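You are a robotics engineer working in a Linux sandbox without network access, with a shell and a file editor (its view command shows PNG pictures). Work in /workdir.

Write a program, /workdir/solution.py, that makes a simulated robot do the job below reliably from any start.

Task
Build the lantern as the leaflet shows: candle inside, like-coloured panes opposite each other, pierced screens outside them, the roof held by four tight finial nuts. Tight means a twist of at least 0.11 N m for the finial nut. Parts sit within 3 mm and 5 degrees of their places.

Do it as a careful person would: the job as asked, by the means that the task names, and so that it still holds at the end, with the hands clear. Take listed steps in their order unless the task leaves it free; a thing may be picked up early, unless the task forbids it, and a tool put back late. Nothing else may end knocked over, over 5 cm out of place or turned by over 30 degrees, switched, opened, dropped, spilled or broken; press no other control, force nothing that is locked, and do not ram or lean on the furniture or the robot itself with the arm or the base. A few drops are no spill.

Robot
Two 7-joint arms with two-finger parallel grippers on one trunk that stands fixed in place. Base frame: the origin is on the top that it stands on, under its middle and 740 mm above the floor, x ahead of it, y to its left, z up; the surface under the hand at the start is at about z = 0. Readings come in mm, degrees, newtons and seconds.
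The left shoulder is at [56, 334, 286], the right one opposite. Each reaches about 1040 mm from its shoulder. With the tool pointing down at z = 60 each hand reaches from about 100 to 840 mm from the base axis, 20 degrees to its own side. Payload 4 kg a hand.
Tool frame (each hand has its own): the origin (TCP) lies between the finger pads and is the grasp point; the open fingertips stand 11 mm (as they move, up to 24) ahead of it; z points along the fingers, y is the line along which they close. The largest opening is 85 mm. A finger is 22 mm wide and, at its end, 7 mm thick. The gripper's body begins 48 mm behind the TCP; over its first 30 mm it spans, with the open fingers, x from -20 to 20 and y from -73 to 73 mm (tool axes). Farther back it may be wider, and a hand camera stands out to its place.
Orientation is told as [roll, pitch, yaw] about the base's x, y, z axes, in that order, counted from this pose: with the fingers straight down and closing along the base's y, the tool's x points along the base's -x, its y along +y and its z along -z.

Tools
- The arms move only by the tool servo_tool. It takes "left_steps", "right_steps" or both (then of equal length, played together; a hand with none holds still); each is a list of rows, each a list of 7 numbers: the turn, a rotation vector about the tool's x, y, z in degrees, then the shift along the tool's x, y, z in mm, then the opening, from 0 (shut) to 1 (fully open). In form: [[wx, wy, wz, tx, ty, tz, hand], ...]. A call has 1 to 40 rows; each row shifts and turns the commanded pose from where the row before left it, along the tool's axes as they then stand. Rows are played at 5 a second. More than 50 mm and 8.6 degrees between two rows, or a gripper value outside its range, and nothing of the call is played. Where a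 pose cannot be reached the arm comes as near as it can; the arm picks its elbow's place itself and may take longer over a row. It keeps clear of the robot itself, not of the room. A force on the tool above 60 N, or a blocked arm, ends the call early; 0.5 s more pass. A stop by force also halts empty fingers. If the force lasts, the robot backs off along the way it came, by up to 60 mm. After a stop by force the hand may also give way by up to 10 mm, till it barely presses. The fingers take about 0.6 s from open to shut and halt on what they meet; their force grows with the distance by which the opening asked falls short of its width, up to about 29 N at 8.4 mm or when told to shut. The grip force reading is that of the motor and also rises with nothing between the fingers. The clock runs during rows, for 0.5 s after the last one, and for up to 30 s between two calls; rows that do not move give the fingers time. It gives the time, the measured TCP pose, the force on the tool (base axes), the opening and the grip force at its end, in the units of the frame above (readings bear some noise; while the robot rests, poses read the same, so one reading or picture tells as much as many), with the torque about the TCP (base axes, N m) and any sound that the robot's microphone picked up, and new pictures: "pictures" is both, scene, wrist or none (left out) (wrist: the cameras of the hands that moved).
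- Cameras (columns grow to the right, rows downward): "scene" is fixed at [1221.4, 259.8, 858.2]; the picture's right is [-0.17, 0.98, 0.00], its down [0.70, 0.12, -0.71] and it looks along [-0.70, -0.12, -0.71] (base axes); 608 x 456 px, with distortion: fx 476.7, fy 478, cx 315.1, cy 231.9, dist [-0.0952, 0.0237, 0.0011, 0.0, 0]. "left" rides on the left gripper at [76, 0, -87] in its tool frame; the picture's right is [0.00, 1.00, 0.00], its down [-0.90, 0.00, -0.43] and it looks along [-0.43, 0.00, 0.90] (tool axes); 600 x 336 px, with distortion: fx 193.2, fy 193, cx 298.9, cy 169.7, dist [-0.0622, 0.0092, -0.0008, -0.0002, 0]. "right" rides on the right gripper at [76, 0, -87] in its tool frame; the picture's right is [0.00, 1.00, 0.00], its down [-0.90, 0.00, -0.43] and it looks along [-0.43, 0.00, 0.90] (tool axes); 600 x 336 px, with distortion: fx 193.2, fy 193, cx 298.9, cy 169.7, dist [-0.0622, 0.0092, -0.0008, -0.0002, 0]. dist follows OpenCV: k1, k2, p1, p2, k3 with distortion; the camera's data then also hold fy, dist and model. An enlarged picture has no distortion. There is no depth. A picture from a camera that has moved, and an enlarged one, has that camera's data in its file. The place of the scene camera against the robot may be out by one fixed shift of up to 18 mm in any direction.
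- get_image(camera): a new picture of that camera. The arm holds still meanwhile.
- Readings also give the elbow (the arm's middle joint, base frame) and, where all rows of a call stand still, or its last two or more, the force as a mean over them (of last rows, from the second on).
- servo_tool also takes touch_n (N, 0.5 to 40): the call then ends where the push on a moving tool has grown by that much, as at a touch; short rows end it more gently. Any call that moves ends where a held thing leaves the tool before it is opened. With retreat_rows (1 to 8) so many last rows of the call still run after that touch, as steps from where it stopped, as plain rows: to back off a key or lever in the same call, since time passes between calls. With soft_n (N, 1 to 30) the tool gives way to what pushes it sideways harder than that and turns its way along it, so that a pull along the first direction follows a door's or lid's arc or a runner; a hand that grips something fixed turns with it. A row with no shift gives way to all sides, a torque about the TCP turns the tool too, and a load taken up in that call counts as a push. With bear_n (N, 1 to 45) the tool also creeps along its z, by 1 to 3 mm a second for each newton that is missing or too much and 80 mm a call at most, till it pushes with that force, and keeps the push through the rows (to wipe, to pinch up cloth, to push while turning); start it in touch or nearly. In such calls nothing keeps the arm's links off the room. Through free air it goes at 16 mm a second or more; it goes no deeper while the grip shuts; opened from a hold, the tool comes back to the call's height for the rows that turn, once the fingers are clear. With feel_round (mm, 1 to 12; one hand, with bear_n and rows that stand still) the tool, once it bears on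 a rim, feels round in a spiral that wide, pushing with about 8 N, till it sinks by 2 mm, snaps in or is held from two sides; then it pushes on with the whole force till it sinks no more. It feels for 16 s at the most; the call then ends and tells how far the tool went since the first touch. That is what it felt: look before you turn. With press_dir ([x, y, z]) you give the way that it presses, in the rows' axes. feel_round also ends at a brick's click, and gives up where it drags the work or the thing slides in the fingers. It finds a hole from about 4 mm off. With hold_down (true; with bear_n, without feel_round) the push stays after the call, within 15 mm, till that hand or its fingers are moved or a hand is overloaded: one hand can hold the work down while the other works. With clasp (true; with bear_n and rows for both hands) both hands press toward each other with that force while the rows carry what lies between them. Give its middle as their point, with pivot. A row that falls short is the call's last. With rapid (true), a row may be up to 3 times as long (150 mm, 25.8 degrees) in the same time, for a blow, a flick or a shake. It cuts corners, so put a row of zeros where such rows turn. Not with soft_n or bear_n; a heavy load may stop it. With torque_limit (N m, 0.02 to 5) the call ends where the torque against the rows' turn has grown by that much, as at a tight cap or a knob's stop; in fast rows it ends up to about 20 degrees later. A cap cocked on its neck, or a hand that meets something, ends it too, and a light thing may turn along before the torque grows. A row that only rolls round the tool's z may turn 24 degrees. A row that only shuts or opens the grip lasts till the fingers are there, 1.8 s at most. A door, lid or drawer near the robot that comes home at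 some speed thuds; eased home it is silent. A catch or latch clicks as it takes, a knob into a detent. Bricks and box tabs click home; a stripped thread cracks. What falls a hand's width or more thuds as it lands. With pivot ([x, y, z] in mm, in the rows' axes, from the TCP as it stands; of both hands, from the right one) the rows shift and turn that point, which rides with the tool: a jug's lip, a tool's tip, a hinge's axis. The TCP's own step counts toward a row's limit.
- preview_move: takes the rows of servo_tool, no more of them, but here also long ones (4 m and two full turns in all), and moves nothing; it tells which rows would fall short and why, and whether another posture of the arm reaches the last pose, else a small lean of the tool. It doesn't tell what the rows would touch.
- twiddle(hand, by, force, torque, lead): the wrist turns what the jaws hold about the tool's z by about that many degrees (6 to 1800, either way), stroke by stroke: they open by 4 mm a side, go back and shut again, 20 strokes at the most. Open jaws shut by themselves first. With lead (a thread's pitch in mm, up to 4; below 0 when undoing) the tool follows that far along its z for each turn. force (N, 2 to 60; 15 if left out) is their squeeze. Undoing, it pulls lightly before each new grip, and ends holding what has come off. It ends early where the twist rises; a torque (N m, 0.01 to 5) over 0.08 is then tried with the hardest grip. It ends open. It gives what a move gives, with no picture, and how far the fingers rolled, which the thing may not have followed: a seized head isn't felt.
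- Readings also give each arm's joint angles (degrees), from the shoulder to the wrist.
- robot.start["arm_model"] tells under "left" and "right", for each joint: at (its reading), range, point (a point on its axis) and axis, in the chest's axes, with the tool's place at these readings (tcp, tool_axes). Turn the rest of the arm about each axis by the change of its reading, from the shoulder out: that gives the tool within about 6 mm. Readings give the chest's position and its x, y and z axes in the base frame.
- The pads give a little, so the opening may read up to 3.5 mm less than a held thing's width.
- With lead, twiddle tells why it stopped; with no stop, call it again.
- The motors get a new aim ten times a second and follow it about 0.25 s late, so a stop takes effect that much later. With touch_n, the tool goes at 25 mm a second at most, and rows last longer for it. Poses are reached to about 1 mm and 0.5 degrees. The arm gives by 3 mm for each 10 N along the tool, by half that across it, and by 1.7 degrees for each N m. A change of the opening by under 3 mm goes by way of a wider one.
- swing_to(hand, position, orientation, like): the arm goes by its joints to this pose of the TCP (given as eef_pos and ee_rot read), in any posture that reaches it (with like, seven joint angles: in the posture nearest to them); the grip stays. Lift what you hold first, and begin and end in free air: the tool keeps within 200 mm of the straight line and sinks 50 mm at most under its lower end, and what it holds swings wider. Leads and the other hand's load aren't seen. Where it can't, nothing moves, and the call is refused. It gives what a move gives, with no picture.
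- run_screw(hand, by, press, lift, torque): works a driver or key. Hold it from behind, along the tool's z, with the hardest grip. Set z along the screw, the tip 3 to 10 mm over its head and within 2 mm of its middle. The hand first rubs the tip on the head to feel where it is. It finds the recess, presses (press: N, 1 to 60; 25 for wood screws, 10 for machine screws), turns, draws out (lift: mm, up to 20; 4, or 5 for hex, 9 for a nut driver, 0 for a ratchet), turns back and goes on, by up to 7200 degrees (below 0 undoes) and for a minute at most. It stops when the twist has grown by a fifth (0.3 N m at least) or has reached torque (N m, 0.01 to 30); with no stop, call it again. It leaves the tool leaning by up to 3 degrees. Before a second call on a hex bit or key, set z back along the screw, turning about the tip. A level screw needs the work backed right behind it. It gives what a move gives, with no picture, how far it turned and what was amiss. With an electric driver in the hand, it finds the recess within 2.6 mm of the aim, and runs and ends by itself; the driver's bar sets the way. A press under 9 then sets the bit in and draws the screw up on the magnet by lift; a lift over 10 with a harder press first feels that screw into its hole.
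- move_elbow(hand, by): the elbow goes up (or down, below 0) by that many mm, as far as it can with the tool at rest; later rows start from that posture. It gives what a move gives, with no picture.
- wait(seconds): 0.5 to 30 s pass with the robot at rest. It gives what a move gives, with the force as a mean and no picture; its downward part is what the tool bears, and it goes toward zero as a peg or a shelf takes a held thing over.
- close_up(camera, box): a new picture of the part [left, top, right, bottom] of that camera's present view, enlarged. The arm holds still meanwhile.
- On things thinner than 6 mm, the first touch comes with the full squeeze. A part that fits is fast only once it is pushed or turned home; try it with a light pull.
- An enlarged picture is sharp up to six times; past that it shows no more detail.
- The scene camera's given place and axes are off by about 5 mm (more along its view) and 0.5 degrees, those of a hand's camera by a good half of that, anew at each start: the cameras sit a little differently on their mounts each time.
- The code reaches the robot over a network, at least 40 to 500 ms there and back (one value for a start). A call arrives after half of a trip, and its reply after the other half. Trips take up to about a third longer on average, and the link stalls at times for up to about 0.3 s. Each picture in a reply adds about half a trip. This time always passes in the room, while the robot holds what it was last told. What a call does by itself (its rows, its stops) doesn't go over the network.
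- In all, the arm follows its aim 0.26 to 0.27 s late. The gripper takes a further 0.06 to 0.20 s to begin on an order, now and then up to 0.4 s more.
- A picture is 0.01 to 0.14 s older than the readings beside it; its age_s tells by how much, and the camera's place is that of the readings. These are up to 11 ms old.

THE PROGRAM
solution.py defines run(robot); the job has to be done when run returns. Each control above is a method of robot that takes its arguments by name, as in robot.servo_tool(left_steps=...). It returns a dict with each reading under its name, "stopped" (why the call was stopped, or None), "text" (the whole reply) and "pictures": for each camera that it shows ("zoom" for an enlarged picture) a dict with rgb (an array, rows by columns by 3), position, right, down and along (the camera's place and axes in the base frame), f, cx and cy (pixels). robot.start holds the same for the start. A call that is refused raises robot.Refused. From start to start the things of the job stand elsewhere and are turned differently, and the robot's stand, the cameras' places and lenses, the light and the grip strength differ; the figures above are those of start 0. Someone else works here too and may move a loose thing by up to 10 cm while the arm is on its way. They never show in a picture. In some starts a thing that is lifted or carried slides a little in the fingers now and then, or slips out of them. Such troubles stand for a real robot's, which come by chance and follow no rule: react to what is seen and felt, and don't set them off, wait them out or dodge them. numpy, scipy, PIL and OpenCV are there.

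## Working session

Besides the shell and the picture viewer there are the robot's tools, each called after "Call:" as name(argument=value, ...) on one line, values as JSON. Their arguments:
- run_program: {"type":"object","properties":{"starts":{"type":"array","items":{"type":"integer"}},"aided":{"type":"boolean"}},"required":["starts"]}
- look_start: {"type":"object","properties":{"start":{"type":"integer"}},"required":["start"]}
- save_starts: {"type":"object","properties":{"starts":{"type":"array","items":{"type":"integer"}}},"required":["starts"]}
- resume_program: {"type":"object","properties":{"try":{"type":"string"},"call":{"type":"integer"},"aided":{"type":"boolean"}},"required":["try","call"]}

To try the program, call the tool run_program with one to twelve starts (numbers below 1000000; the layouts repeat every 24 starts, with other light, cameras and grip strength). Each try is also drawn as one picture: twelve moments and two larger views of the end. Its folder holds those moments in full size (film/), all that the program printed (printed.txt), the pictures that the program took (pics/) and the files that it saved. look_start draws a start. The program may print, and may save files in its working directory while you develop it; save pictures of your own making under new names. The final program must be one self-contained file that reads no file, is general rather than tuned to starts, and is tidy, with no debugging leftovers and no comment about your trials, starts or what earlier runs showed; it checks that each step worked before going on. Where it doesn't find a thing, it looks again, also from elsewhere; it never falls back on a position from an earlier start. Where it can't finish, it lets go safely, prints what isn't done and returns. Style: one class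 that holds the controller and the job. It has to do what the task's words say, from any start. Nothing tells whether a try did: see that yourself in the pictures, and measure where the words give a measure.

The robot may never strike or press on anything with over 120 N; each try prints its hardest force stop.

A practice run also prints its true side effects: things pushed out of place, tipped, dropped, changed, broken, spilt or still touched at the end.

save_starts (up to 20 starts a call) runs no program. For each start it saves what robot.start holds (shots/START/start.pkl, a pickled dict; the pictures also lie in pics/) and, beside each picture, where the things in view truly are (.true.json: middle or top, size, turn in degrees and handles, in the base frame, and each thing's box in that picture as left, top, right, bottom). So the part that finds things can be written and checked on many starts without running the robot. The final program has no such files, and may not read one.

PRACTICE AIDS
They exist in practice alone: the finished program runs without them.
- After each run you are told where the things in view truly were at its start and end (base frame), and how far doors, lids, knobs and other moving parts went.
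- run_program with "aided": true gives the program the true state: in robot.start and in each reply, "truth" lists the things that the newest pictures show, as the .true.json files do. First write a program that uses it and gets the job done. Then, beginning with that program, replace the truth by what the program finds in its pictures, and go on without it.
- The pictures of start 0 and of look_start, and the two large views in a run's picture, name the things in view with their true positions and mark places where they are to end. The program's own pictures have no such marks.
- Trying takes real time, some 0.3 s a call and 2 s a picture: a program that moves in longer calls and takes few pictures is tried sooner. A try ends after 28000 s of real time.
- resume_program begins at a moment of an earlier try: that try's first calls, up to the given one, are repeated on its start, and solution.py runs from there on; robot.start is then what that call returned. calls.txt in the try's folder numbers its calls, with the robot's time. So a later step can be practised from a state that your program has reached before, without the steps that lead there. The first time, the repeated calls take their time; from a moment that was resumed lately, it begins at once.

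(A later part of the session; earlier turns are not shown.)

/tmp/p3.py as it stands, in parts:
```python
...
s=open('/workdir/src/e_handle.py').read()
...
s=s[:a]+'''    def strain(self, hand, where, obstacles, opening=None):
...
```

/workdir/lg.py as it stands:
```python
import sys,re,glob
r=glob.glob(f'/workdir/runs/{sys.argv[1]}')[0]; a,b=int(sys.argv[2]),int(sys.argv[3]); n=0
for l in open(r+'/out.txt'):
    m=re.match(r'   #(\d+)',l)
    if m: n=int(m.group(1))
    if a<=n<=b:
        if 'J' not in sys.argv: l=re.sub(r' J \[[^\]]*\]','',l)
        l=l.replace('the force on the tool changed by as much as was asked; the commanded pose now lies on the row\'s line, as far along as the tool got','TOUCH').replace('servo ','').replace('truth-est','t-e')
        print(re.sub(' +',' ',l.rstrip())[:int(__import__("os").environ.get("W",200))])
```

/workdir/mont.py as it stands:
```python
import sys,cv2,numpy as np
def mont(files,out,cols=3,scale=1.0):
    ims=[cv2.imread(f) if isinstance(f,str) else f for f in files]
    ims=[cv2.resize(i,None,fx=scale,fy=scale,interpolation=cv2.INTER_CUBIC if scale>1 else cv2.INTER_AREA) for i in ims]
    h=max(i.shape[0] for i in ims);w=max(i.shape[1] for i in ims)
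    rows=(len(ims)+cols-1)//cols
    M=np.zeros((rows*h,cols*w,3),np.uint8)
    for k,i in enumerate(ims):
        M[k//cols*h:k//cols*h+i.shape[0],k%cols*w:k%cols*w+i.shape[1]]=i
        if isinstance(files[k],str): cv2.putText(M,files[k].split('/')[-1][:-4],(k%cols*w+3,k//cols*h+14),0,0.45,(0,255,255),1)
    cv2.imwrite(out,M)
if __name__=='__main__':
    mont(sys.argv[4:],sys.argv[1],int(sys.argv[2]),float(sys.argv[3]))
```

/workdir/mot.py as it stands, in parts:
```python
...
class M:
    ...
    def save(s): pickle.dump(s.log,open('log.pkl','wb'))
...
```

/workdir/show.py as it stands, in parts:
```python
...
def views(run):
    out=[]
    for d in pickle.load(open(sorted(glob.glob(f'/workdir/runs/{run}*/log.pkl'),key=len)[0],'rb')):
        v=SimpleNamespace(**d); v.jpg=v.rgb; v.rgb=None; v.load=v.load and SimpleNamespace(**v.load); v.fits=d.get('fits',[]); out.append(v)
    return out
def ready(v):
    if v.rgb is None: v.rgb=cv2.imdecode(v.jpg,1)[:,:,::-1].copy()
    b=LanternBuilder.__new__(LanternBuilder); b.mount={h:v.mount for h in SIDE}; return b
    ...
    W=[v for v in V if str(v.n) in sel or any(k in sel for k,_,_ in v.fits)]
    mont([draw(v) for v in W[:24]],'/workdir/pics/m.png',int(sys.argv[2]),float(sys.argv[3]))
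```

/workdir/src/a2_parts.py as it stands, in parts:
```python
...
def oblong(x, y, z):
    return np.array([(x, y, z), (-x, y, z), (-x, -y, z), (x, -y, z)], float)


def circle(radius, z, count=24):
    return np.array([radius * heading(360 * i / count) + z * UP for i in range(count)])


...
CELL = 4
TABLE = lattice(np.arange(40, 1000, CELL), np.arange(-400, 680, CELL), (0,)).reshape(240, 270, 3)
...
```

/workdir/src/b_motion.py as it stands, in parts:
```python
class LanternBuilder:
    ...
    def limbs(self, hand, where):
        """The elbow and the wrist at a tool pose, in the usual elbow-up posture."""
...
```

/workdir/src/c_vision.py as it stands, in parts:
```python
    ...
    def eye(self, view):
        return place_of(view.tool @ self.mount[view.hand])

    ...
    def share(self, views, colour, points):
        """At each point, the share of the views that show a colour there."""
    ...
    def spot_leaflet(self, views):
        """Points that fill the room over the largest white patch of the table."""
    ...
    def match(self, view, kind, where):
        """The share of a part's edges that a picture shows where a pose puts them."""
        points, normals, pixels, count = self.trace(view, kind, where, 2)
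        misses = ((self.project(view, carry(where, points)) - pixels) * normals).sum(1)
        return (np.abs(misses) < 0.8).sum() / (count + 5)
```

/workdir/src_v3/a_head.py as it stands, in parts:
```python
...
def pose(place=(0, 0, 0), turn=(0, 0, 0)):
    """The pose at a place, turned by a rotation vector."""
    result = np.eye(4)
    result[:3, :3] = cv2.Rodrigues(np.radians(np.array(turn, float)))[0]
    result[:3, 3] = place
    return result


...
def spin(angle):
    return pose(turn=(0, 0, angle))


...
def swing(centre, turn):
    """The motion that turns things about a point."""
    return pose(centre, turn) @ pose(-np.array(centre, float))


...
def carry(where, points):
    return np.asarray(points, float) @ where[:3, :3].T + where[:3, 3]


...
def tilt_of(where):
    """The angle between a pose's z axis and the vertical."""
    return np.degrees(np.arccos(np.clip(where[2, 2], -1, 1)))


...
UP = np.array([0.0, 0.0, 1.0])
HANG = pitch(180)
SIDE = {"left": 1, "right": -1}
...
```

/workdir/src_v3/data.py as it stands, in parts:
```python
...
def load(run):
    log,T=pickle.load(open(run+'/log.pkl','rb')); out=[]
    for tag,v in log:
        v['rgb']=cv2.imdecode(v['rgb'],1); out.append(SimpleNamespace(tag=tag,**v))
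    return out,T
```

```bash
cd /workdir && W=170 python3 lg.py 024_start37 150 160; echo; W=170 python3 lg.py 024_start37 353 363;  echo; W=170 python3 lg.py 024_start37 437 447; echo; W=170 python3 lg.py 024_start37 523 548
```

```text
 #151 311s l [711.3, 364.1, 72.4] [-0.3, 48.2, 99.8] o 34.6 F [-0.2, 0.4, 0.5]
 match #152 nut 0.84 [721.6 307.9 8. ] y100.0 t0.0
 confirm nut True [0.1 0.1 0. ]
 nut t-e [0.3 0. 0. ] yaw 3.0 tilt 0 0.0
 #153 313s l [713.5, 358.5, 67.9] [-0.3, 48.2, 99.8] o 34.6 F [-0.5, 0.1, 0.5]
 #154 316s l [719.7, 319.1, 33.5] [-0.2, 48.2, 99.8] o 34.6 F [0.6, -0.1, -0.3]
 #155 318s l [719.7, 319.3, 33.6] [-0.3, 48.2, 99.8] o 21.6 F [0.3, -0.6, -0.7]
 match #156 nut 0.68 [722.1 307.6 8. ] y100.0 t0.0
 confirm nut True [0.3 0.6 0. ]
 nut t-e [-0.1 -0.6 0. ] yaw 3.0 tilt 0 0.0
 #157 320s l [719.3, 320.2, 52.2] [-0.3, 48.2, 99.8] o 21.6 F [-0.3, 0.2, -0.4]
 HELD nut t-e [-0.2 0.5 0.7] yaw 3.0 tilt 0 0.2
 match #158 nut 0.71 [721.5 308.4 25.6] y100.0 t0.2
 regard nut slid 1.0
 AFTER nut t-e [ 0.5 0.5 -0. ] yaw 3.0 tilt 0 0.2
 #159 323s l [715.4, 318.4, 284.9] [-12.8, 46.4, 81.4] o 0.1 F [0.6, -0.1, 0.3] heard: thud | stopped in row 9 (left hand): the held thing left the tool; the commanded po
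cycle 1: the nut slipped out of the fingers
 #160 327s l [440.2, 400.8, 378.3] [-0.1, 0.0, -179.9] o 0.1 F [-0.7, -0.9, 0.6]

 #354 760s l [580.6, 253.2, 95.4] [0.3, 0.2, 60.5] o 35.2 F [0.0, -0.8, -0.2]
 match #355 nut 0.86 [573.2 243.1 18.8] y59.0 t88.0
 confirm nut True [-0.1 -0. 0. ]
 nut t-e [-0. 0.1 -0.3] yaw -1.1 tilt 89 88.0
 #356 762s l [579.5, 253.0, 86.7] [0.3, 0.2, 60.0] o 35.2 F [0.0, 0.0, 0.2]
 #357 766s l [580.6, 252.5, 34.2] [0.0, 0.1, 60.0] o 35.2 F [0.1, -0.2, -0.9]
 #358 767s l [580.7, 252.5, 34.4] [0.0, 0.1, 60.0] o 21.1 F [-0.8, 0.1, 0.5]
 match #359 nut 0.74 [574.3 242.9 18.8] y57.1 t88.0
 confirm nut True [ 0.7 -0.1 0. ]
 nut t-e [-0.4 -0.4 -0.3] yaw 1.9 tilt 89 88.0
 #360 769s l [580.0, 252.5, 54.5] [0.0, 0.1, 60.0] o 21.1 F [0.2, -0.1, -0.2]
 HELD nut t-e [ 0.2 -0.5 0.4] yaw 1.9 tilt 90 88.0
 match #361 nut 0.79 [574.2 242.5 39. ] y57.1 t88.0
 regard nut slid 0.1
 AFTER nut t-e [ 0.2 -0.5 0.5] yaw 1.9 tilt 90 88.0
 #362 772s l [580.1, 254.4, 277.0] [-0.7, -0.2, 67.5] o 0.1 F [0.4, 0.1, 0.5] heard: thud | stopped in row 7 (left hand): the held thing left the tool; the commanded pose
cycle 2: the nut slipped out of the fingers
 #363 777s l [440.2, 400.6, 375.1] [0.0, 0.0, -179.9] o 0.1 F [-0.2, 0.6, 1.1]

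 #438 939s l [581.9, 49.9, 64.1] [-0.3, 48.5, 59.7] o 35.2 F [0.8, -0.1, 1.5]
 match #439 nut 0.89 [553.3 1.7 0. ] y60.0 t0.0
 confirm nut True [0.1 0.1 0. ]
 nut t-e [0.4 0.4 0. ] yaw -2.0 tilt 0 0.0
 #440 940s l [579.4, 45.3, 59.2] [0.2, 48.1, 60.1] o 35.2 F [0.5, -0.1, 0.2]
 #441 944s l [558.6, 12.9, 25.2] [0.2, 48.1, 60.1] o 35.2 F [-0.7, 0.1, 0.0]
 #442 945s l [558.8, 12.9, 25.5] [0.2, 48.1, 60.1] o 20.9 F [1.0, -0.4, 0.6]
 match #443 nut 0.82 [552.2 1.8 0. ] y60.0 t0.0
 confirm nut True [-0.5 1.2 0. ]
 nut t-e [-0.2 -0.8 0. ] yaw -3.0 tilt 0 0.0
 #444 947s l [558.9, 13.8, 45.6] [0.2, 48.1, 60.1] o 20.9 F [-0.7, 0.0, -0.9]
 HELD nut t-e [0.4 0. 0.6] yaw -3.0 tilt 0 0.1
 match #445 nut 0.75 [552.4 2.6 20.2] y60.0 t0.1
 regard nut slid 0.1
 AFTER nut t-e [0.3 0. 0.7] yaw -3.0 tilt 0 0.1
 #446 954s l [582.4, 244.0, 282.7] [21.4, -35.2, -153.7] o 0.0 F [0.5, 0.1, -0.4] heard: thud | stopped in row 30 (left hand): the held thing left the tool; the commanded
cycle 3: the nut slipped out of the fingers
 #447 957s l [439.8, 399.5, 377.3] [0.0, 0.0, -179.9] o 0.0 F [0.7, -0.3, -0.5]

 #524 1115s l [607.4, 267.8, 82.3] [0.1, -27.8, -158.5] o 35.3 F [-1.0, -0.5, -0.2]
 #525 1118s l [585.2, 258.9, 36.8] [0.0, -27.8, -158.5] o 35.3 F [0.0, -0.2, 0.5]
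 #526 1120s l [585.4, 258.9, 37.0] [0.1, -27.8, -158.5] o 21.2 F [0.2, 1.0, 0.2]
 match #527 nut 0.69 [564.7 249.8 18.8] y-154.8 t88.0
 confirm nut True [-0.8 -0.1 0. ]
 nut t-e [ 0.7 -0.2 -0.3] yaw -2.2 tilt 90 88.0
 #528 1122s l [584.5, 257.7, 57.6] [0.1, -27.8, -158.5] o 21.2 F [0.0, 0.5, 0.1]
 HELD nut t-e [1.8 0.5 0.1] yaw -2.1 tilt 89 88.0
 match #529 nut 0.79 [563.5 249.4 39.3] y-154.9 t88.0
 regard nut slid 0.1
 AFTER nut t-e [1.7 0.5 0. ] yaw -2.1 tilt 89 88.0
 #530 1130s l [583.4, 268.0, 79.9] [0.2, 50.2, 74.9] o 21.2 F [0.0, -0.9, 0.2]
 HELD nut t-e [ 1.5 0. -0.2] yaw 4.1 tilt 12 10.0
 match #531 nut 0.72 [579.9 255.3 54.1] y74.9 t10.0
 regard nut slid 0.2
 AFTER nut t-e [ 1.4 0. -0.1] yaw 4.1 tilt 12 10.0
 #532 1132s l [584.0, 268.1, 70.2] [0.2, 50.2, 74.9] o 0.0 F [0.8, -0.1, -0.3]
cycle 3: the nut slipped out of the fingers
 #533 1133s l [584.8, 268.0, 72.0] [-0.1, 50.2, 74.7] o 0.0 F [-0.1, -0.5, 0.6] stopped in row 1 (left hand): the held thing left the tool; the commanded pose is now the 
the left arm was stopped on its way
 #534 1134s r [339.9, -370.7, 375.2] [0.2, 0.0, -179.9] o 85.2 F [-0.7, 0.1, -0.3]
STEP cycle 3
STEP fetch 3 # 534
 #535 1140s l [451.8, 180.2, 296.3] [0.0, 0.1, 159.2] o 85.4 F [-0.4, -0.6, 0.2]
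 #537 1143s l [478.6, 363.9, 296.5] [0.1, -0.3, -175.7] o 85.4 F [-0.6, 0.0, -0.3]
 match #536 nut 0.69 [580.9 260.3 8. ] y0.0 t0.0
 match #538 nut 0.80 [580.9 260.3 8. ] y0.0 t0.0
 inspect left nut True [580.9 260.3 8. ] y0.0 t0.0
 nut t-e [ 0.1 -0.3 0. ] yaw 0.0 tilt 0 0.0
 choose nut ('take tw-51 lean0 hold', '[ 0. 0. 24.] y180.0 t180.0', False) 0.1s
 choose nut ('take tw-51 lean0 hold', '[-0. 0. 27.] y180.0 t180.0', 'put [552.7 0.2 0. ] y80.0 t0.0 tw-50 lean0') 1.0s
 #539 1150s l [578.6, 261.0, 95.5] [-0.1, -0.2, 100.2] o 35.1 F [0.8, 0.2, -0.6]
 match #540 nut 0.84 [580.5 261.1 8. ] y100.0 t0.0
 confirm nut True [-0.1 0.2 0. ]
 nut t-e [ 0.2 -0.5 0. ] yaw 0.0 tilt 0 0.0
 #541 1152s l [580.6, 260.0, 87.3] [-0.1, -0.2, 100.2] o 35.1 F [-0.4, 0.1, 0.0]
 #542 1156s l [581.0, 261.5, 34.3] [0.2, -0.1, 99.9] o 35.1 F [-0.3, 0.2, 0.0]
 #543 1158s l [581.0, 261.5, 34.4] [0.2, -0.1, 99.9] o 21.4 F [0.1, 0.0, -0.4]
 match #544 nut 0.73 [581.4 261.3 8. ] y100.0 t0.0
 confirm nut True [0.6 0.8 0. ]
 nut t-e [-0.4 -1.3 0. ] yaw 0.0 tilt 0 0.0
 #545 1159s l [580.6, 261.2, 54.0] [0.1, -0.1, 99.9] o 21.4 F [-0.2, 0.2, -0.9]
 HELD nut t-e [ 1. -0.2 -0.4] yaw 0.0 tilt 0 0.1
 match #546 nut 0.66 [580.6 260.9 28.1] y100.0 t0.1
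 regard nut slid 0.5
 AFTER nut t-e [ 1. -0.2 0.1] yaw 0.0 tilt 0 0.1
 #547 1162s l [579.3, 253.1, 284.4] [0.5, 0.9, 106.4] o 0.3 F [-1.8, -5.0, 0.4] stopped in row 8 (left hand): the held thing left the tool; the commanded pose is now the 
cycle 3: the nut slipped out of the fingers
 #548 1166s l [437.3, 402.0, 376.2] [-1.0, 0.1, -179.3] o 0.3 F [0.2, -0.9, 0.5]
```

```bash
cd /workdir && W=210 python3 lg.py 024_start29 165 180 J; echo; W=170 python3 lg.py 024_start30 386 430 | grep -v "match\|HELD\|AFTER"
```

```text
 #165 375s l [381.2, 217.7, 298.0] [-0.2, 0.3, 160.7] o 85.1 F [-0.7, -0.5, 0.2] J [-20 9 -45 102 7 72 -8]
 #167 378s l [394.8, 399.4, 298.5] [0.0, 0.1, -168.6] o 85.1 F [0.5, 0.2, 0.4] J [-41 8 -32 101 4 72 -4]
 match #166 nut 0.80 [487.2 293.2 18.8] y26.0 t88.0
 match #168 nut 0.72 [487.2 293.2 18.8] y26.0 t88.0
 inspect left nut True [487.2 293.2 18.8] y26.0 t88.0
 nut t-e [ 0.3 0.3 -0.3] yaw -2.0 tilt 88 88.0
 choose nut None 0.0s
STEP restage [] # 168 cpu 58
 choose nut ('take tw28 lean36 hold', '[15.8 0. 24.3] y180.0 t128.0', 'put [500. 300. 8.] y60.0 t0.0 tw-142 lean52') 4.2s
 #169 389s l [540.0, 317.9, 81.9] [0.0, -35.8, -153.9] o 35.4 F [0.1, -0.7, 0.7] J [-16 64 -24 56 6 94 -29]
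 match #170 nut 0.84 [487.7 293.5 18.8] y-154.7 t88.0
 confirm nut True [-0. 0. 0.]
 nut t-e [ 0.3 0.3 -0.3] yaw -1.9 tilt 88 88.0
 #171 391s l [535.4, 317.2, 76.5] [0.1, -35.7, -153.9] o 35.4 F [-1.1, -0.6, -0.1] J [-16 64 -24 58 6 93 -29]
 #172 395s l [508.4, 304.3, 35.5] [0.1, -35.7, -153.9] o 35.4 F [0.2, -0.1, 1.2] J [-17 65 -25 67 7 84 -30]
 #173 397s l [508.4, 304.2, 35.5] [0.1, -35.7, -153.9] o 21.3 F [0.4, -0.4, 0.1] J [-17 65 -25 67 7 84 -30]
 match #174 nut 0.71 [487.5 293.2 18.8] y-151.9 t88.0
 confirm nut True [0.3 0.1 0. ]
 nut t-e [ 0.3 -0.3 -0.3] yaw -4.1 tilt 88 88.0
 #175 399s l [508.2, 304.2, 55.5] [0.1, -35.7, -153.9] o 21.3 F [-0.7, -1.2, 0.0] J [-17 63 -25 67 6 86 -31]
 HELD nut t-e [ 0.6 -0.8 1.2] yaw -4.1 tilt 88 88.0
 match #176 nut 0.76 [487. 293.8 38.6] y-151.9 t88.0
 regard nut slid 0.2
 AFTER nut t-e [ 0.5 -0.8 1. ] yaw -4.1 tilt 88 88.0
 #177 410s l [512.1, 318.8, 89.5] [-0.8, 50.7, 58.8] o 21.3 F [-0.4, 0.0, 0.6] J [-44 78 -64 69 19 87 112] the left upper arm leant on something, up to 67 N | hardest press of base, trunk or arm so far: 63 N | 
cycle 0: the left arm was stopped on its way
 #178 412s r [339.8, -370.0, 376.5] [0.0, -0.2, -179.9] o 85.1 F [-0.3, 0.3, 0.1] J [-18 -4 -9 98 -1 87 9] hardest press of base, trunk or arm so far: 63 N | stops so far: 1
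 #179 420s l [508.1, 304.4, 81.6] [0.5, -35.7, -152.3] o 21.3 F [-0.3, -1.5, -0.6] J [-15 59 -19 68 0 87 -28] hardest press of base, trunk or arm so far: 63 N | stops so far: 1
 HELD nut t-e [0.4 0.4 0.1] yaw 4.3 tilt 88 88.0
 match #180 nut 0.69 [487.3 293.2 64.6] y-159.3 t88.0
 regard nut slid 0.1
 AFTER nut t-e [ 0.3 0.4 -0. ] yaw 4.3 tilt 88 88.0

 #386 813s l [771.1, 153.2, 33.3] [-1.3, 48.0, 99.3] o 19.7 F [0.6, 0.7, 1.7] the left upper arm leant on something, up to 29 N
 confirm nut True [ 5.5 -0.4 0. ]
 nut t-e [ 0.8 -1.1 0. ] yaw 2.0 tilt 0 0.0
 #388 815s l [768.7, 151.8, 39.7] [-0.7, 48.0, 99.5] o 0.0 F [-0.2, 0.4, 0.4] the left upper arm leant on something, up to 28 N | stopped in row 4 (left hand): the held t
cycle 1: the nut slipped out of the fingers
 #389 820s l [439.2, 398.8, 374.4] [0.2, 0.0, -180.0] o 0.0 F [-1.1, 0.3, 0.0] the left upper arm leant on something, up to 8 N
 #390 822s r [338.8, -369.9, 374.8] [0.0, 0.0, 180.0] o 58.6 F [0.1, -1.1, -0.3]
STEP cycle 1
 #391 825s l [638.4, 71.3, 297.2] [-0.3, -0.1, 155.9] o 85.2 F [0.7, -0.1, -0.2]
 #393 828s l [688.0, 260.5, 296.9] [0.1, 0.0, 173.7] o 85.2 F [-0.4, -0.1, -0.1]
 inspect left nut True [773.7 119.9 0. ] y0.0 t0.0
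 nut t-e [0.3 0.1 0. ] yaw -4.0 tilt 0 0.0
 choose nut ('take tw-104 lean48 hold', '[13.7 0. 24.4] y180.0 t132.0', 'put [608.5 243. 18.8] y-120.0 t88.0 tw51 lean40') 2.5s
 #395 838s l [761.6, 177.3, 63.2] [0.3, 48.1, 100.2] o 35.2 F [-0.1, 0.1, -0.2]
 confirm nut True [-0.2 0.4 0. ]
 nut t-e [ 0.5 -0.2 0. ] yaw -4.0 tilt 0 0.0
 #397 840s l [763.3, 171.8, 57.6] [0.3, 48.1, 100.2] o 35.2 F [-1.0, 0.1, 0.3]
 #398 843s l [778.6, 139.8, 35.1] [-1.7, 47.7, 99.2] o 35.2 F [-0.2, 0.8, 0.3] the left upper arm leant on something, up to 47 N | hardest press of base, trunk or arm so 
 #399 844s l [778.5, 139.3, 35.5] [-1.8, 47.7, 99.1] o 35.2 F [1.1, -0.8, 0.0] the left upper arm leant on something, up to 45 N | hardest press of base, trunk or arm so 
 #400 846s l [756.9, 171.5, 53.3] [1.5, 48.3, 100.9] o 35.2 F [-0.1, -0.3, -0.3] the left upper arm leant on something, up to 45 N | hardest press of base, trunk or arm s
cycle 1: the fingers missed the nut
 #401 852s l [441.5, 399.5, 377.8] [-0.3, 0.2, 179.9] o 35.2 F [-0.4, -0.2, 0.1] hardest press of base, trunk or arm so far: 47 N
 #402 853s r [338.8, -369.8, 374.8] [0.0, 0.0, 180.0] o 58.6 F [-0.1, -0.7, 0.3] hardest press of base, trunk or arm so far: 47 N
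STEP cycle 1
 #403 856s l [632.8, 56.9, 295.7] [0.0, 0.0, 154.7] o 85.1 F [0.0, 0.0, -0.2] hardest press of base, trunk or arm so far: 47 N
 #405 859s l [693.1, 247.4, 298.4] [0.0, 0.0, 172.5] o 85.1 F [-0.6, -0.6, -0.2] hardest press of base, trunk or arm so far: 47 N
 inspect left nut True [773.8 119.3 0. ] y0.0 t0.0
 nut t-e [ 0.2 -0.3 0. ] yaw -4.0 tilt 0 0.0
 choose nut ('take tw-104 lean48 hold', '[13.7 0. 24.4] y180.0 t132.0', 'put [608.5 243. 18.8] y-120.0 t88.0 tw51 lean40') 2.6s
 #407 870s l [763.0, 176.1, 64.5] [-0.1, 47.8, 99.7] o 34.8 F [-0.5, -0.6, 0.1] hardest press of base, trunk or arm so far: 47 N
 confirm nut True [0. 0.3 0. ]
 nut t-e [ 0.2 -0.6 0. ] yaw -4.0 tilt 0 0.0
 #409 871s l [764.5, 171.2, 58.9] [0.0, 47.8, 99.7] o 34.8 F [0.0, 0.3, -0.7] hardest press of base, trunk or arm so far: 47 N
 #410 874s l [779.0, 140.9, 37.6] [-1.6, 47.5, 99.4] o 34.8 F [0.2, 0.3, -0.8] the left upper arm leant on something, up to 49 N | hardest press of base, trunk or arm so 
 #411 876s l [778.9, 140.2, 37.4] [-1.6, 47.5, 99.3] o 34.8 F [0.0, 0.3, 0.1] the left upper arm leant on something, up to 50 N | hardest press of base, trunk or arm so f
 #412 877s l [757.5, 169.0, 50.2] [1.3, 48.5, 100.6] o 34.8 F [-0.8, 0.2, -0.1] the left upper arm leant on something, up to 50 N | hardest press of base, trunk or arm so
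cycle 1: the fingers missed the nut
 #413 883s l [441.8, 402.5, 376.6] [0.3, -0.2, 179.9] o 34.8 F [-0.6, 0.7, 0.1] hardest press of base, trunk or arm so far: 50 N
 #414 886s swing l [439.7, 400.5, 376.0] [0.0, 0.0, 179.9] o 34.8 F [0.4, -0.4, 0.2] hardest press of base, trunk or arm so far: 50 N
 #415 888s r [338.9, -369.7, 374.8] [0.0, 0.0, 180.0] o 58.6 F [-0.4, 0.3, -1.0] hardest press of base, trunk or arm so far: 50 N
STEP cycle 1
 #416 891s l [635.0, 56.4, 297.0] [0.0, 0.1, 154.8] o 85.3 F [-0.3, 0.0, -0.5] hardest press of base, trunk or arm so far: 50 N
 #418 894s l [690.3, 248.4, 298.9] [0.1, 0.0, 172.5] o 85.3 F [-0.3, -0.7, -0.3] hardest press of base, trunk or arm so far: 50 N
 inspect left nut True [773.9 119.2 0. ] y0.0 t0.0
 nut t-e [ 0.1 -0.2 0. ] yaw -4.0 tilt 0 0.0
 choose nut ('take tw-104 lean48 hold', '[13.7 0. 24.4] y180.0 t132.0', 'put [608.5 243. 18.8] y-120.0 t88.0 tw51 lean40') 2.4s
 #420 904s l [764.2, 174.3, 63.8] [-0.2, 47.9, 99.8] o 35.0 F [-0.3, 0.4, 1.1] hardest press of base, trunk or arm so far: 50 N
 confirm nut True [0. 0.3 0. ]
 nut t-e [ 0.1 -0.4 0. ] yaw -4.0 tilt 0 0.0
 #422 905s l [765.6, 170.1, 58.4] [-0.2, 47.9, 99.8] o 35.0 F [0.7, -0.2, 0.1] hardest press of base, trunk or arm so far: 50 N
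 #423 908s l [772.4, 133.4, 26.2] [0.6, 48.1, 100.5] o 35.0 F [0.7, -1.0, 2.8] hardest press of base, trunk or arm so far: 50 N
 #424 910s l [772.0, 134.2, 25.0] [0.3, 48.1, 100.2] o 21.0 F [-0.7, 1.2, 0.2] hardest press of base, trunk or arm so far: 50 N
 confirm nut True [0.6 0.4 0. ]
 nut t-e [ 0.5 -0.8 1. ] yaw -4.0 tilt 0 0.0
 #426 912s l [772.4, 134.9, 44.9] [0.3, 48.1, 100.3] o 21.0 F [0.0, -0.7, -0.4] hardest press of base, trunk or arm so far: 50 N
 regard nut slid 0.2
 #428 916s l [719.3, 181.1, 283.8] [32.8, 30.4, 140.3] o 0.0 F [0.2, 0.6, 0.3] heard: thud | hardest press of base, trunk or arm so far: 50 N | stopped in row 15 (left ha
cycle 1: the nut slipped out of the fingers
 #429 919s l [441.6, 400.6, 375.2] [0.1, 0.0, 179.5] o 0.0 F [-0.2, 0.8, 0.2] hardest press of base, trunk or arm so far: 50 N
 #430 920s r [338.9, -369.6, 374.8] [0.0, 0.0, -180.0] o 58.6 F [-0.2, 0.3, 0.4] hardest press of base, trunk or arm so far: 50 N
Not done: cycle 1, cycle 2, cycle 3
```

```bash
cd /workdir && ls runs/024_start30 runs/024_start30/film; grep -n "stopped" runs/024_start30/out.txt | cut -c1-220; python3 - <<'E'
import sys; sys.path.insert(0,'/workdir')
from show import *
V=views('024_start30')
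last=None
for v in V:
    for t in v.truth:
        if 'leaflet' in t['name']:
            c=np.round(t['centre']); 
            if last is None or norm(c-last)>2: print(v.n,t['name'],c,t.get('yaw')); last=c
E
```

```text
runs/024_start30:
calls.txt
film
film.png
log.pkl
out.txt
pics
printed.txt
solution.py

runs/024_start30/film:
00_0s.png
01_42s.png
02_71s.png
03_109s.png
04_159s.png
05_201s.png
06_288s.png
07_362s.png
08_517s.png
09_728s.png
10_812s.png
11_920s.png
94:   #75 154s servo r [372.2, 112.9, 82.7] [0.0, -4.9, -70.7] o 43.3 F [-0.1, 0.3, 1.1] J [ 35  54 -43  79  41  66  24] stopped in row 12 (right hand): the force on the tool changed by as much as was asked; the commande
137:   #98 194s servo l [372.3, 112.3, 224.3] [0.2, 0.0, 109.1] o 25.8 F [-0.8, 0.1, -2.3] J [ -4  24 -54 104  21  63  15] stopped in row 23 (left hand): the force on the tool changed by as much as was asked; the command
195:   #133 266s servo l [621.7, 265.6, 35.4] [-0.2, -40.6, -119.8] o 21.5 F [0.3, 1.1, 0.7] J [-20  74 -31  48  -3  86 -56] stopped in row 12 (left hand): the force on the tool changed by as much as was asked; the comma
228:   #152 303s servo l [680.5, 148.1, 38.8] [0.4, -5.8, 178.3] o 21.6 F [0.7, -0.1, 0.8] J [  5  70 -35  44  31  78 -27] stopped in row 13 (left hand): the force on the tool changed by as much as was asked; the command
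265:   #171 343s servo l [607.4, 251.7, 35.6] [1.0, 24.3, -157.0] o 21.9 F [-0.4, -0.7, 0.0] J [ 11  44  -8 106  66  22 -98] stopped in row 14 (left hand): the force on the tool changed by as much as was asked; the comma
300:   #190 385s servo l [618.7, 264.8, 36.3] [-0.1, 48.2, 75.2] o 20.9 F [0.5, -0.3, 1.0] J [-36  84 -64  59  21  75 102] stopped in row 13 (left hand): the force on the tool changed by as much as was asked; the command
324:   #204 415s servo l [616.8, 255.3, 63.1] [-0.2, 0.3, 100.3] o 0.0 F [0.2, -0.1, 0.2] J [-14  56 -42  79  40  60  44] stopped in row 1 (left hand): the held thing left the tool; the commanded pose is now the measured
325:the left arm was stopped on its way
357:   #222 458s servo l [620.2, 263.2, 33.6] [0.0, -39.7, -119.9] o 21.1 F [-0.6, 0.0, 0.4] J [-18  73 -25  50  -8  84 -53] stopped in row 13 (left hand): the force on the tool changed by as much as was asked; the comma
390:   #241 498s servo l [678.5, 148.0, 39.9] [-0.1, 14.0, 169.5] o 21.3 F [0.1, 0.9, 0.4] J [  2  56 -28  78  39  42 -34] stopped in row 13 (left hand): the force on the tool changed by as much as was asked; the command
427:   #260 540s servo l [607.0, 251.8, 35.4] [0.4, -20.1, 22.4] o 21.3 F [-0.6, -0.4, 0.0] J [-13  55 -46 101  79  49  80] stopped in row 13 (left hand): the force on the tool changed by as much as was asked; the comman
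462:   #279 584s servo l [618.5, 265.6, 34.2] [-0.1, 48.4, 75.2] o 21.2 F [-1.0, -0.3, 1.5] J [-35  82 -59  58  15  75 105] stopped in row 14 (left hand): the force on the tool changed by as much as was asked; the comman
522:   #318 663s servo l [621.1, 264.1, 33.6] [-0.1, -40.0, -120.2] o 21.5 F [0.0, 0.5, 0.4] J [-19  74 -29  48  -5  85 -54] stopped in row 11 (left hand): the force on the tool changed by as much as was asked; the comma
555:   #337 702s servo l [679.9, 146.5, 34.9] [0.1, -0.1, 79.6] o 21.1 F [-0.1, -0.7, 0.2] J [ -1  70 -48  55  48  72  61] stopped in row 14 (left hand): the force on the tool changed by as much as was asked; the command
625:   #375 788s servo l [681.6, 147.5, 35.2] [-0.1, 0.0, 100.1] o 21.2 F [-0.2, 0.3, 0.3] J [  2  67 -40  55  40  69  44] stopped in row 14 (left hand): the force on the tool changed by as much as was asked; the command
647:   #388 815s servo l [768.7, 151.8, 39.7] [-0.7, 48.0, 99.5] o 0.0 F [-0.2, 0.4, 0.4] J [-22  85 -62  48  16  55  82] the left upper arm leant on something, up to 28 N | stopped in row 4 (left hand): the held thing l
713:   #428 916s servo l [719.3, 181.1, 283.8] [32.8, 30.4, 140.3] o 0.0 F [0.2, 0.6, 0.3] J [-12  60 -28  33 -20  90  46] heard: thud | hardest press of base, trunk or arm so far: 50 N | stopped in row 15 (left hand): t
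4 lantern leaflet [471. 487. 133.] 57.0
139 lantern leaflet [472. 483. 133.] 58.0
```

```bash
cd /workdir && cat > /tmp/e1.py <<'E'
import sys,re,glob,pickle; sys.path.insert(0,'/workdir')
from show import *
st=pickle.load(open(sorted(glob.glob('/workdir/shots/*/start.pkl'))[0],'rb'))
M=st['arm_model']['left']
def fk(J):
    T=np.eye(4); pts=[]
    for j,a,p,ax in zip(J,M['at'],M['point'],M['axis']):
        pts.append(carry(T,p)); T=T@swing(p,np.array(ax)*(j-a))
    return np.array(pts)+st['chest position']
print(fk(st['left_joint angles']), st['left_elbow'])
b=LanternBuilder.__new__(LanternBuilder); b.shoulder={h:np.add(st['chest position'],st['arm_model'][h]['point'][0]*(1-UP)) for h in SIDE}
rows=[]
for f in glob.glob('/workdir/runs/02[34]*/out.txt'):
    for l in open(f):
        m=re.match(r'   #(\d+) \d+s \w+ l \[(.*?)\] \[(.*?)\] .*? J \[(.*?)\]',l)
        if m:
            p=eval(m[2]); r=eval(m[3]); J=np.array(m[4].split(),float)
            w=pose(p,Rotation.from_euler('xyz',r,degrees=True).as_rotvec(degrees=True))@HANG
            e,wr=b.limbs('left',w); P=fk(J)
            rows.append((*e,*P[3],*wr,*P[5],'leant' in l, p[2], 180-tilt_of(w)))
R=np.array(rows,float); np.save('/tmp/R.npy',R)
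d=R[:,3:6]-R[:,:3]
print(len(R),'elbow err pct',np.percentile(d,[0,1,10,50,90,99,100],axis=0))
print('wrist err',np.percentile(R[:,9:12]-R[:,6:9],[0,50,100],axis=0))
low=R[R[:,5]<400]; print(len(low)); 
for r in low[np.argsort(low[:,5])][::max(1,len(low)//30)]: print(r.round())
print(R[R[:,12]>0].round())
E
python3 /tmp/e1.py; grep -c "leant" runs/*/out.txt | grep -v ":0"
```

```text
[[ 60.1  330.2  157.5 ]
 [ 56.5  334.2  285.8 ]
 [144.85 421.46 455.8 ]
 [233.29 500.81 629.6 ]
 [339.94 322.81 609.04]
 [396.17 233.85 596.71]
 [395.98 233.76 429.21]] [231.0, 501.6, 628.1]
4551 elbow err pct [[-114.15 -165.89 -207.06]
 [ -77.21 -134.07  -90.25]
 [ -36.85  -87.45  -15.86]
 [  -4.67  -30.86    6.08]
 [  13.     29.32   12.05]
 [  73.22  100.25   15.53]
 [ 244.71  138.37   18.56]]
wrist err [[-6.06 -8.22 -8.3 ]
 [ 0.26  0.35 -0.03]
 [ 7.9   8.79  8.08]]
230
[429. 432. 460. 407. 568. 307. 646. 378. 239. 645. 374. 238.   0.  32.  48.]
[460. 455. 327. 457. 466. 318. 738. 481. 184. 739. 476. 178.   1.  48.  64.]
[439. 482. 388. 415. 553. 328. 714. 511. 239. 713. 512. 238.   0.  33.  48.]
[450. 419. 416. 439. 509. 328. 726. 397. 267. 726. 397. 266.   0.  59.  48.]
[426. 521. 368. 403. 570. 334. 657. 543. 156. 660. 539. 155.   0.  31.  66.]
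[424. 485. 429. 393. 583. 335. 677. 488. 243. 677. 486. 241.   0.  36.  48.]
[421. 525. 381. 393. 581. 342. 682. 577. 214. 679. 582. 211.   0.  60.  60.]
[449. 432. 411. 437. 508. 343. 731. 426. 274. 731. 419. 275.   0.  67.  48.]
[445. 482. 365. 431. 518. 348. 693. 491. 173. 693. 492. 176.   1.  32.  63.]
[425. 486. 427. 396. 576. 350. 677. 490. 240. 679. 491. 243.   0.  34.  48.]
[415. 500. 436. 387. 588. 350. 687. 532. 283. 688. 530. 279.   0.  76.  48.]
[438. 493. 374. 427. 524. 355. 706. 526. 212. 707. 521. 211.   1.  67.  62.]
[449. 386. 437. 449. 474. 357. 720. 335. 286. 721. 334. 284.   0.  35.  36.]
[441. 196. 404. 363.  48. 361. 652.  33. 239. 653.  30. 240.   0.  33.  48.]
[429. 451. 448. 406. 556. 364. 664. 418. 241. 663. 423. 240.   0.  34.  48.]
[412. 482. 460. 385. 586. 365. 676. 487. 290. 674. 490. 289.   0.  83.  48.]
[463. 395. 389. 460. 429. 370. 734. 360. 233. 733. 357. 231.   0.  26.  48.]
[456. 422. 394. 450. 464. 370. 725. 402. 232. 725. 400. 231.   0.  24.  48.]
[429. 432. 461. 413. 544. 371. 646. 378. 239. 645. 379. 238.   0.  32.  48.]
[444. 386. 448. 447. 473. 372. 720. 335. 306. 721. 334. 306.   0.  55.  36.]
[450. 455. 382. 447. 470. 376. 735. 474. 251. 735. 472. 250.   0. 115.  64.]
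[436. 483. 399. 423. 523. 377. 690. 491. 214. 690. 493. 213.   0.  76.  63.]
[416. 508. 423. 388. 577. 378. 649. 513. 212. 645. 518. 206.   0.  33.  55.]
[413. 482. 457. 387. 578. 379. 676. 487. 285. 674. 491. 284.   0.  78.  48.]
[427. 507. 391. 419. 528. 383. 678. 532. 203. 678. 533. 205.   0.  32.  56.]
[449. 440. 404. 442. 476. 384. 731. 441. 266. 732. 437. 269.   0.  58.  48.]
[439. 400. 454. 439. 485. 386. 726. 364. 329. 727. 369. 336.   0.  78.  36.]
[394. 560. 398. 386. 575. 390. 664. 658. 270. 665. 658. 271.   0.  63.  48.]
[ 388.   98.  410.  300.    0.  391.  561. -122.  266.  564. -119.  271.    0.   58.   48.]
[ 392.   99.  401.  327.   22.  391.  588. -121.  291.  587. -121.  288.    0.   68.   44.]
[455. 318. 431. 463. 387. 392. 675. 212. 232. 677. 214. 238.   0.  26.  48.]
[450. 453. 387. 455. 427. 396. 705. 445. 204. 708. 443. 210.   0.  35.  57.]
[461. 384. 401. 461. 392. 397. 768. 370. 333. 767. 370. 329.   0.  23.   0.]
[[460. 455. 327. 457. 466. 318. 738. 481. 184. 739. 476. 178.   1.  48.  64.]
 [460. 455. 321. 457. 466. 318. 738. 480. 175. 739. 476. 178.   1.  37.  63.]
 [461. 455. 320. 458. 466. 310. 738. 481. 175. 739. 478. 171.   1.  37.  63.]
 [458. 458. 332. 454. 472. 325. 745. 493. 209. 744. 496. 204.   1.  64.  62.]
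 [386. 513. 480. 349. 622. 379. 632. 526. 286. 632. 524. 282.   1.  90.  51.]
 [396. 513. 460. 351. 624. 364. 623. 513. 242. 622. 516. 244.   1.  34.  48.]
 [396. 513. 460. 351. 624. 364. 622. 512. 242. 622. 516. 244.   1.  33.  48.]
 [391. 522. 462. 355. 618. 372. 645. 550. 279. 646. 546. 275.   1.  71.  48.]
 [455. 416. 404. 442. 502. 328. 724. 389. 244. 725. 395. 243.   1.  36.  48.]
 [455. 416. 404. 442. 502. 328. 724. 390. 244. 725. 395. 243.   1.  36.  48.]
 [451. 415. 415. 441. 501. 343. 723. 388. 260. 724. 391. 263.   1.  53.  48.]
 [457. 409. 400. 445. 495. 328. 726. 378. 239. 726. 383. 243.   1.  32.  48.]
 [458. 409. 399. 445. 495. 328. 727. 379. 240. 726. 383. 243.   1.  33.  48.]
 [456. 408. 404. 445. 495. 328. 727. 378. 247. 726. 383. 243.   1.  40.  48.]
 [126. 422. 691. 123. 396. 697. 439. 400. 684. 437. 398. 687.   1. 374.   0.]
 [460. 398. 396. 451. 482. 321. 733. 364. 243. 732. 365. 243.   1.  35.  48.]
 [460. 398. 397. 451. 482. 321. 733. 364. 244. 732. 365. 243.   1.  36.  48.]
 [450. 423. 416. 436. 515. 328. 721. 400. 259. 720. 402. 254.   1.  53.  48.]
 [460. 398. 398. 452. 483. 314. 733. 365. 247. 735. 365. 245.   1.  38.  48.]
 [460. 398. 398. 452. 483. 314. 734. 364. 246. 733. 361. 243.   1.  37.  48.]
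 [451. 421. 413. 436. 516. 321. 722. 398. 255. 722. 402. 257.   1.  50.  49.]
 [444. 482. 366. 431. 518. 348. 692. 491. 173. 693. 492. 176.   1.  32.  63.]
 [445. 482. 365. 431. 518. 348. 693. 491. 173. 693. 492. 176.   1.  32.  63.]
 [438. 493. 374. 427. 524. 355. 706. 526. 212. 707. 521. 211.   1.  67.  62.]]
runs/022_start5/out.txt:3
runs/024_start29/out.txt:4
runs/024_start30/out.txt:13
runs/024_start42/out.txt:4
runs/024_start43/out.txt:3
```

View /workdir/runs/024_start30/film/10_812s.png

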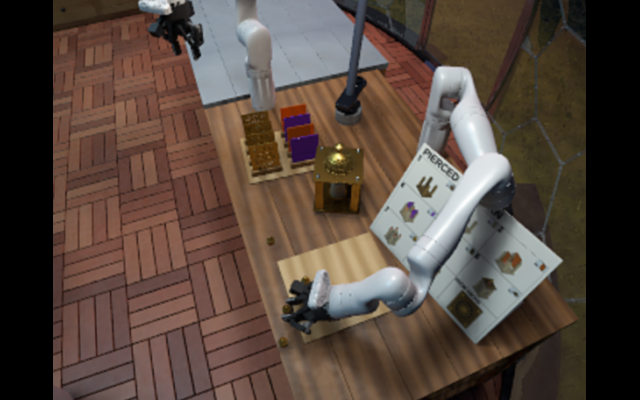

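```bash
cd /workdir && cat /tmp/h1.py /tmp/h2.py; python3 - <<'E'
import pickle,glob,json,numpy as np
st=pickle.load(open(sorted(glob.glob('/workdir/shots/*/start.pkl'))[0],'rb'))
print(st['arm_model']['left']['range'])
for d in sorted(glob.glob('/workdir/shots/*'),key=lambda s:int(s.split('/')[-1])):
    for f in glob.glob(d+'/**/*scene.true.json',recursive=True):
        T=json.load(open(f)); T=T if isinstance(T,list) else T.get('things',T)
        for t in T:
            if 'leaflet' in t['name']: print(d.split('/')[-1],{k:v for k,v in t.items() if k not in('name','box')})
E
```

```text
import sys; sys.argv=['x']; sys.path.insert(0,'/workdir')
from show import *
L=pickle.load(open('/tmp/L.pkl','rb'))
def world(n):
    things,leaf=pickle.loads(pickle.dumps(L[n]))
    b=LanternBuilder.__new__(LanternBuilder); b.shoulder={'left':np.array([56,334,286.]),'right':np.array([56,-334,286.])}
    b.things=things; b.leaflet=leaf; b.frame=b.first('frame'); b.frame.kind='lantern'; roof=b.first('roof'); b.clearing=place_of(roof.pose)
    b.things=[t for t in things if t.kind not in('roof','candle')]; b.ceiling=232
    return b
if __name__=='__main__':
  for n in sorted(L):
    b=world(n); nut=b.first('nut'); ob=b.obstacles(nut)
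    holds=[(b.grasp(12,lean,depth),(depth-12)/5) for lean in range(-160,161,4) for depth in (12,15,18.5)]
    out=[]
    P={}
    for tilts in ((0,),(10,-10),(20,-20)):
        T=[b.resting('nut',b.clearing,abs(t),yaw)@spin(180*(t<0)) for t in tilts for yaw in range(0,360,15)]
        P[tilts[0]]=np.array([min(b.strain('left',t@h,ob)+b.scrape('nut',t,h) for t in T) if 20<abs(tilt_of(h)-180)<90 else np.inf for h,c in holds])
    for k in P:
      row=[]
      for yaw in range(0,360,15):
        S=[b.resting('nut',b.clearing,88,yaw)@spin(a) for a in (0,180)]
        row.append(min([c+p+b.strain('left',s@h,ob,35)+b.scrape('nut',s,h) for (h,c),p in zip(holds,P[k]) if p<99 for s in S] or [np.inf]))
      print(n,b.clearing.round(),k,' '.join('  . ' if r>99 else f'{r:4.1f}' for r in row))
import sys; sys.path.insert(0,'/tmp')
from h1 import *
import time
rng=np.random.default_rng(int(__import__('os').environ.get('S',0)))
for n in sorted(L)[:4]:
    b=world(n); nuts=[t for t in b.things if t.kind=='nut']; nut=nuts[rng.integers(4)]
    nut.pose=b.resting('nut',place_of(nut.pose),rng.choice([88,126]),rng.uniform(0,360))
    s=f'{n} r{norm((place_of(nut.pose)-(56,334,0))[:2]):.0f} t{tilt_of(nut.pose):.0f} y{wrap(bearing(nut.pose[:,2])-bearing(place_of(nut.pose)-(56,334,0))):.0f}:'
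    log=[]
    def take(h,t,way):
        if way is None: raise RuntimeError
        log.append(f' [take lean{180-tilt_of(way[0]@way[1]):.0f} roll{np.degrees(np.arcsin((way[0]@way[1])[2,1])):.0f} tw{b.twist(h,way[0]@way[1]):.0f} put t{tilt_of(way[2]):.0f} lean{180-tilt_of(way[2]@way[1]):.0f} tw{b.twist(h,way[2]@way[1]):.0f}]')
    def down(h,seat): nut.pose=seat
    b.take=take; b.set_down=down; t=time.time()
    try:
        for k in range(4):
            b.restage(nut)
            if tilt_of(nut.pose)<30: break
        else: log.append(' LOOP')
    except RuntimeError: log.append(' FAIL')
    print(s,''.join(log),f'{time.time()-t:.0f}s',flush=True)
[[-175.0, 175.0], [-126.0, 126.0], [-175.0, 175.0], [2.0, 145.0], [-175.0, 175.0], [-117.0, 117.0], [-175.0, 175.0]]
2 {'centre': [469.0, 519.0, 133.0], 'size': [420.0, 193.0, 265.0], 'yaw': 37.0, 'tilt': 0, 'foot_top_z': [0.0, 265.0]}
7 {'centre': [463.0, 523.0, 133.0], 'size': [420.0, 193.0, 265.0], 'yaw': 44.0, 'tilt': 0, 'foot_top_z': [0.0, 265.0]}
8 {'centre': [436.0, 523.0, 133.0], 'size': [420.0, 193.0, 265.0], 'yaw': 51.0, 'tilt': 0, 'foot_top_z': [0.0, 265.0]}
12 {'centre': [441.0, 531.0, 133.0], 'size': [420.0, 193.0, 265.0], 'yaw': 31.0, 'tilt': 0, 'foot_top_z': [0.0, 265.0]}
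13 {'centre': [470.0, 523.0, 133.0], 'size': [420.0, 193.0, 265.0], 'yaw': 62.0, 'tilt': 0, 'foot_top_z': [0.0, 265.0]}
15 {'centre': [482.0, 511.0, 133.0], 'size': [420.0, 193.0, 265.0], 'yaw': 48.0, 'tilt': 0, 'foot_top_z': [0.0, 265.0]}
16 {'centre': [504.0, 502.0, 133.0], 'size': [420.0, 193.0, 265.0], 'yaw': 46.0, 'tilt': 0, 'foot_top_z': [0.0, 265.0]}
```

```bash
cd /workdir && cat > /tmp/l1.py <<'E'
import sys; sys.path.insert(0,'/workdir')
from show import *
ims=[]
for run in ['024_start29','024_start30','024_start42','024_start43','024_start24','024_start25','024_start27','024_start32','024_start35','024_start37','023_start28','023_start31']:
    V=views(run); S=[v for v in V if 'sweep' in v.by][:9]
    for v in S: b=ready(v)
    b.shoulder={'left':np.array([56,334,286.]),'right':np.array([56,-334,286.])}
    leaf=b.spot_leaflet(S)
    t=[t for v in V for t in v.truth if 'leaflet' in t['name']][0]
    im=np.zeros((240,270,3),np.uint8); im[...,0]=np.clip(b.share(S,'white',TABLE)*255,0,255)
    c=((leaf-TABLE[0,0])[:,:2]/CELL).round().astype(int); im[c[:,0],c[:,1],1]=255
    box=carry(pose(t['centre'])@spin(t['yaw']),oblong(210,96.5,0)); p=((box-TABLE[0,0])[:,:2]/CELL).round().astype(np.int32)[:,::-1]
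    cv2.polylines(im,[p.copy()],True,(0,0,255),1); cv2.circle(im,(int((334+400)/4),4),3,(255,255,255),-1)
    cv2.putText(im,run,(4,16),0,.5,(0,255,255),1); ims.append(im); print(run,t['centre'],t['yaw'])
mont(ims,'/workdir/pics/m.png',4,1.2)
E
python3 /tmp/l1.py
```

```text
024_start29 [404.0, 594.0, 133.0] 34.0
024_start30 [471.0, 487.0, 133.0] 57.0
024_start42 [485.0, 478.0, 133.0] 49.0
024_start43 [412.0, 513.0, 133.0] 44.0
024_start24 [498.0, 502.0, 133.0] 52.0
024_start25 [487.0, 484.0, 133.0] 36.0
024_start27 [514.0, 493.0, 133.0] 44.0
024_start32 [436.0, 523.0, 133.0] 51.0
024_start35 [482.0, 512.0, 133.0] 40.0
024_start37 [470.0, 523.0, 133.0] 62.0
023_start28 [417.0, 526.0, 133.0] 47.0
023_start31 [463.0, 523.0, 133.0] 44.0
```

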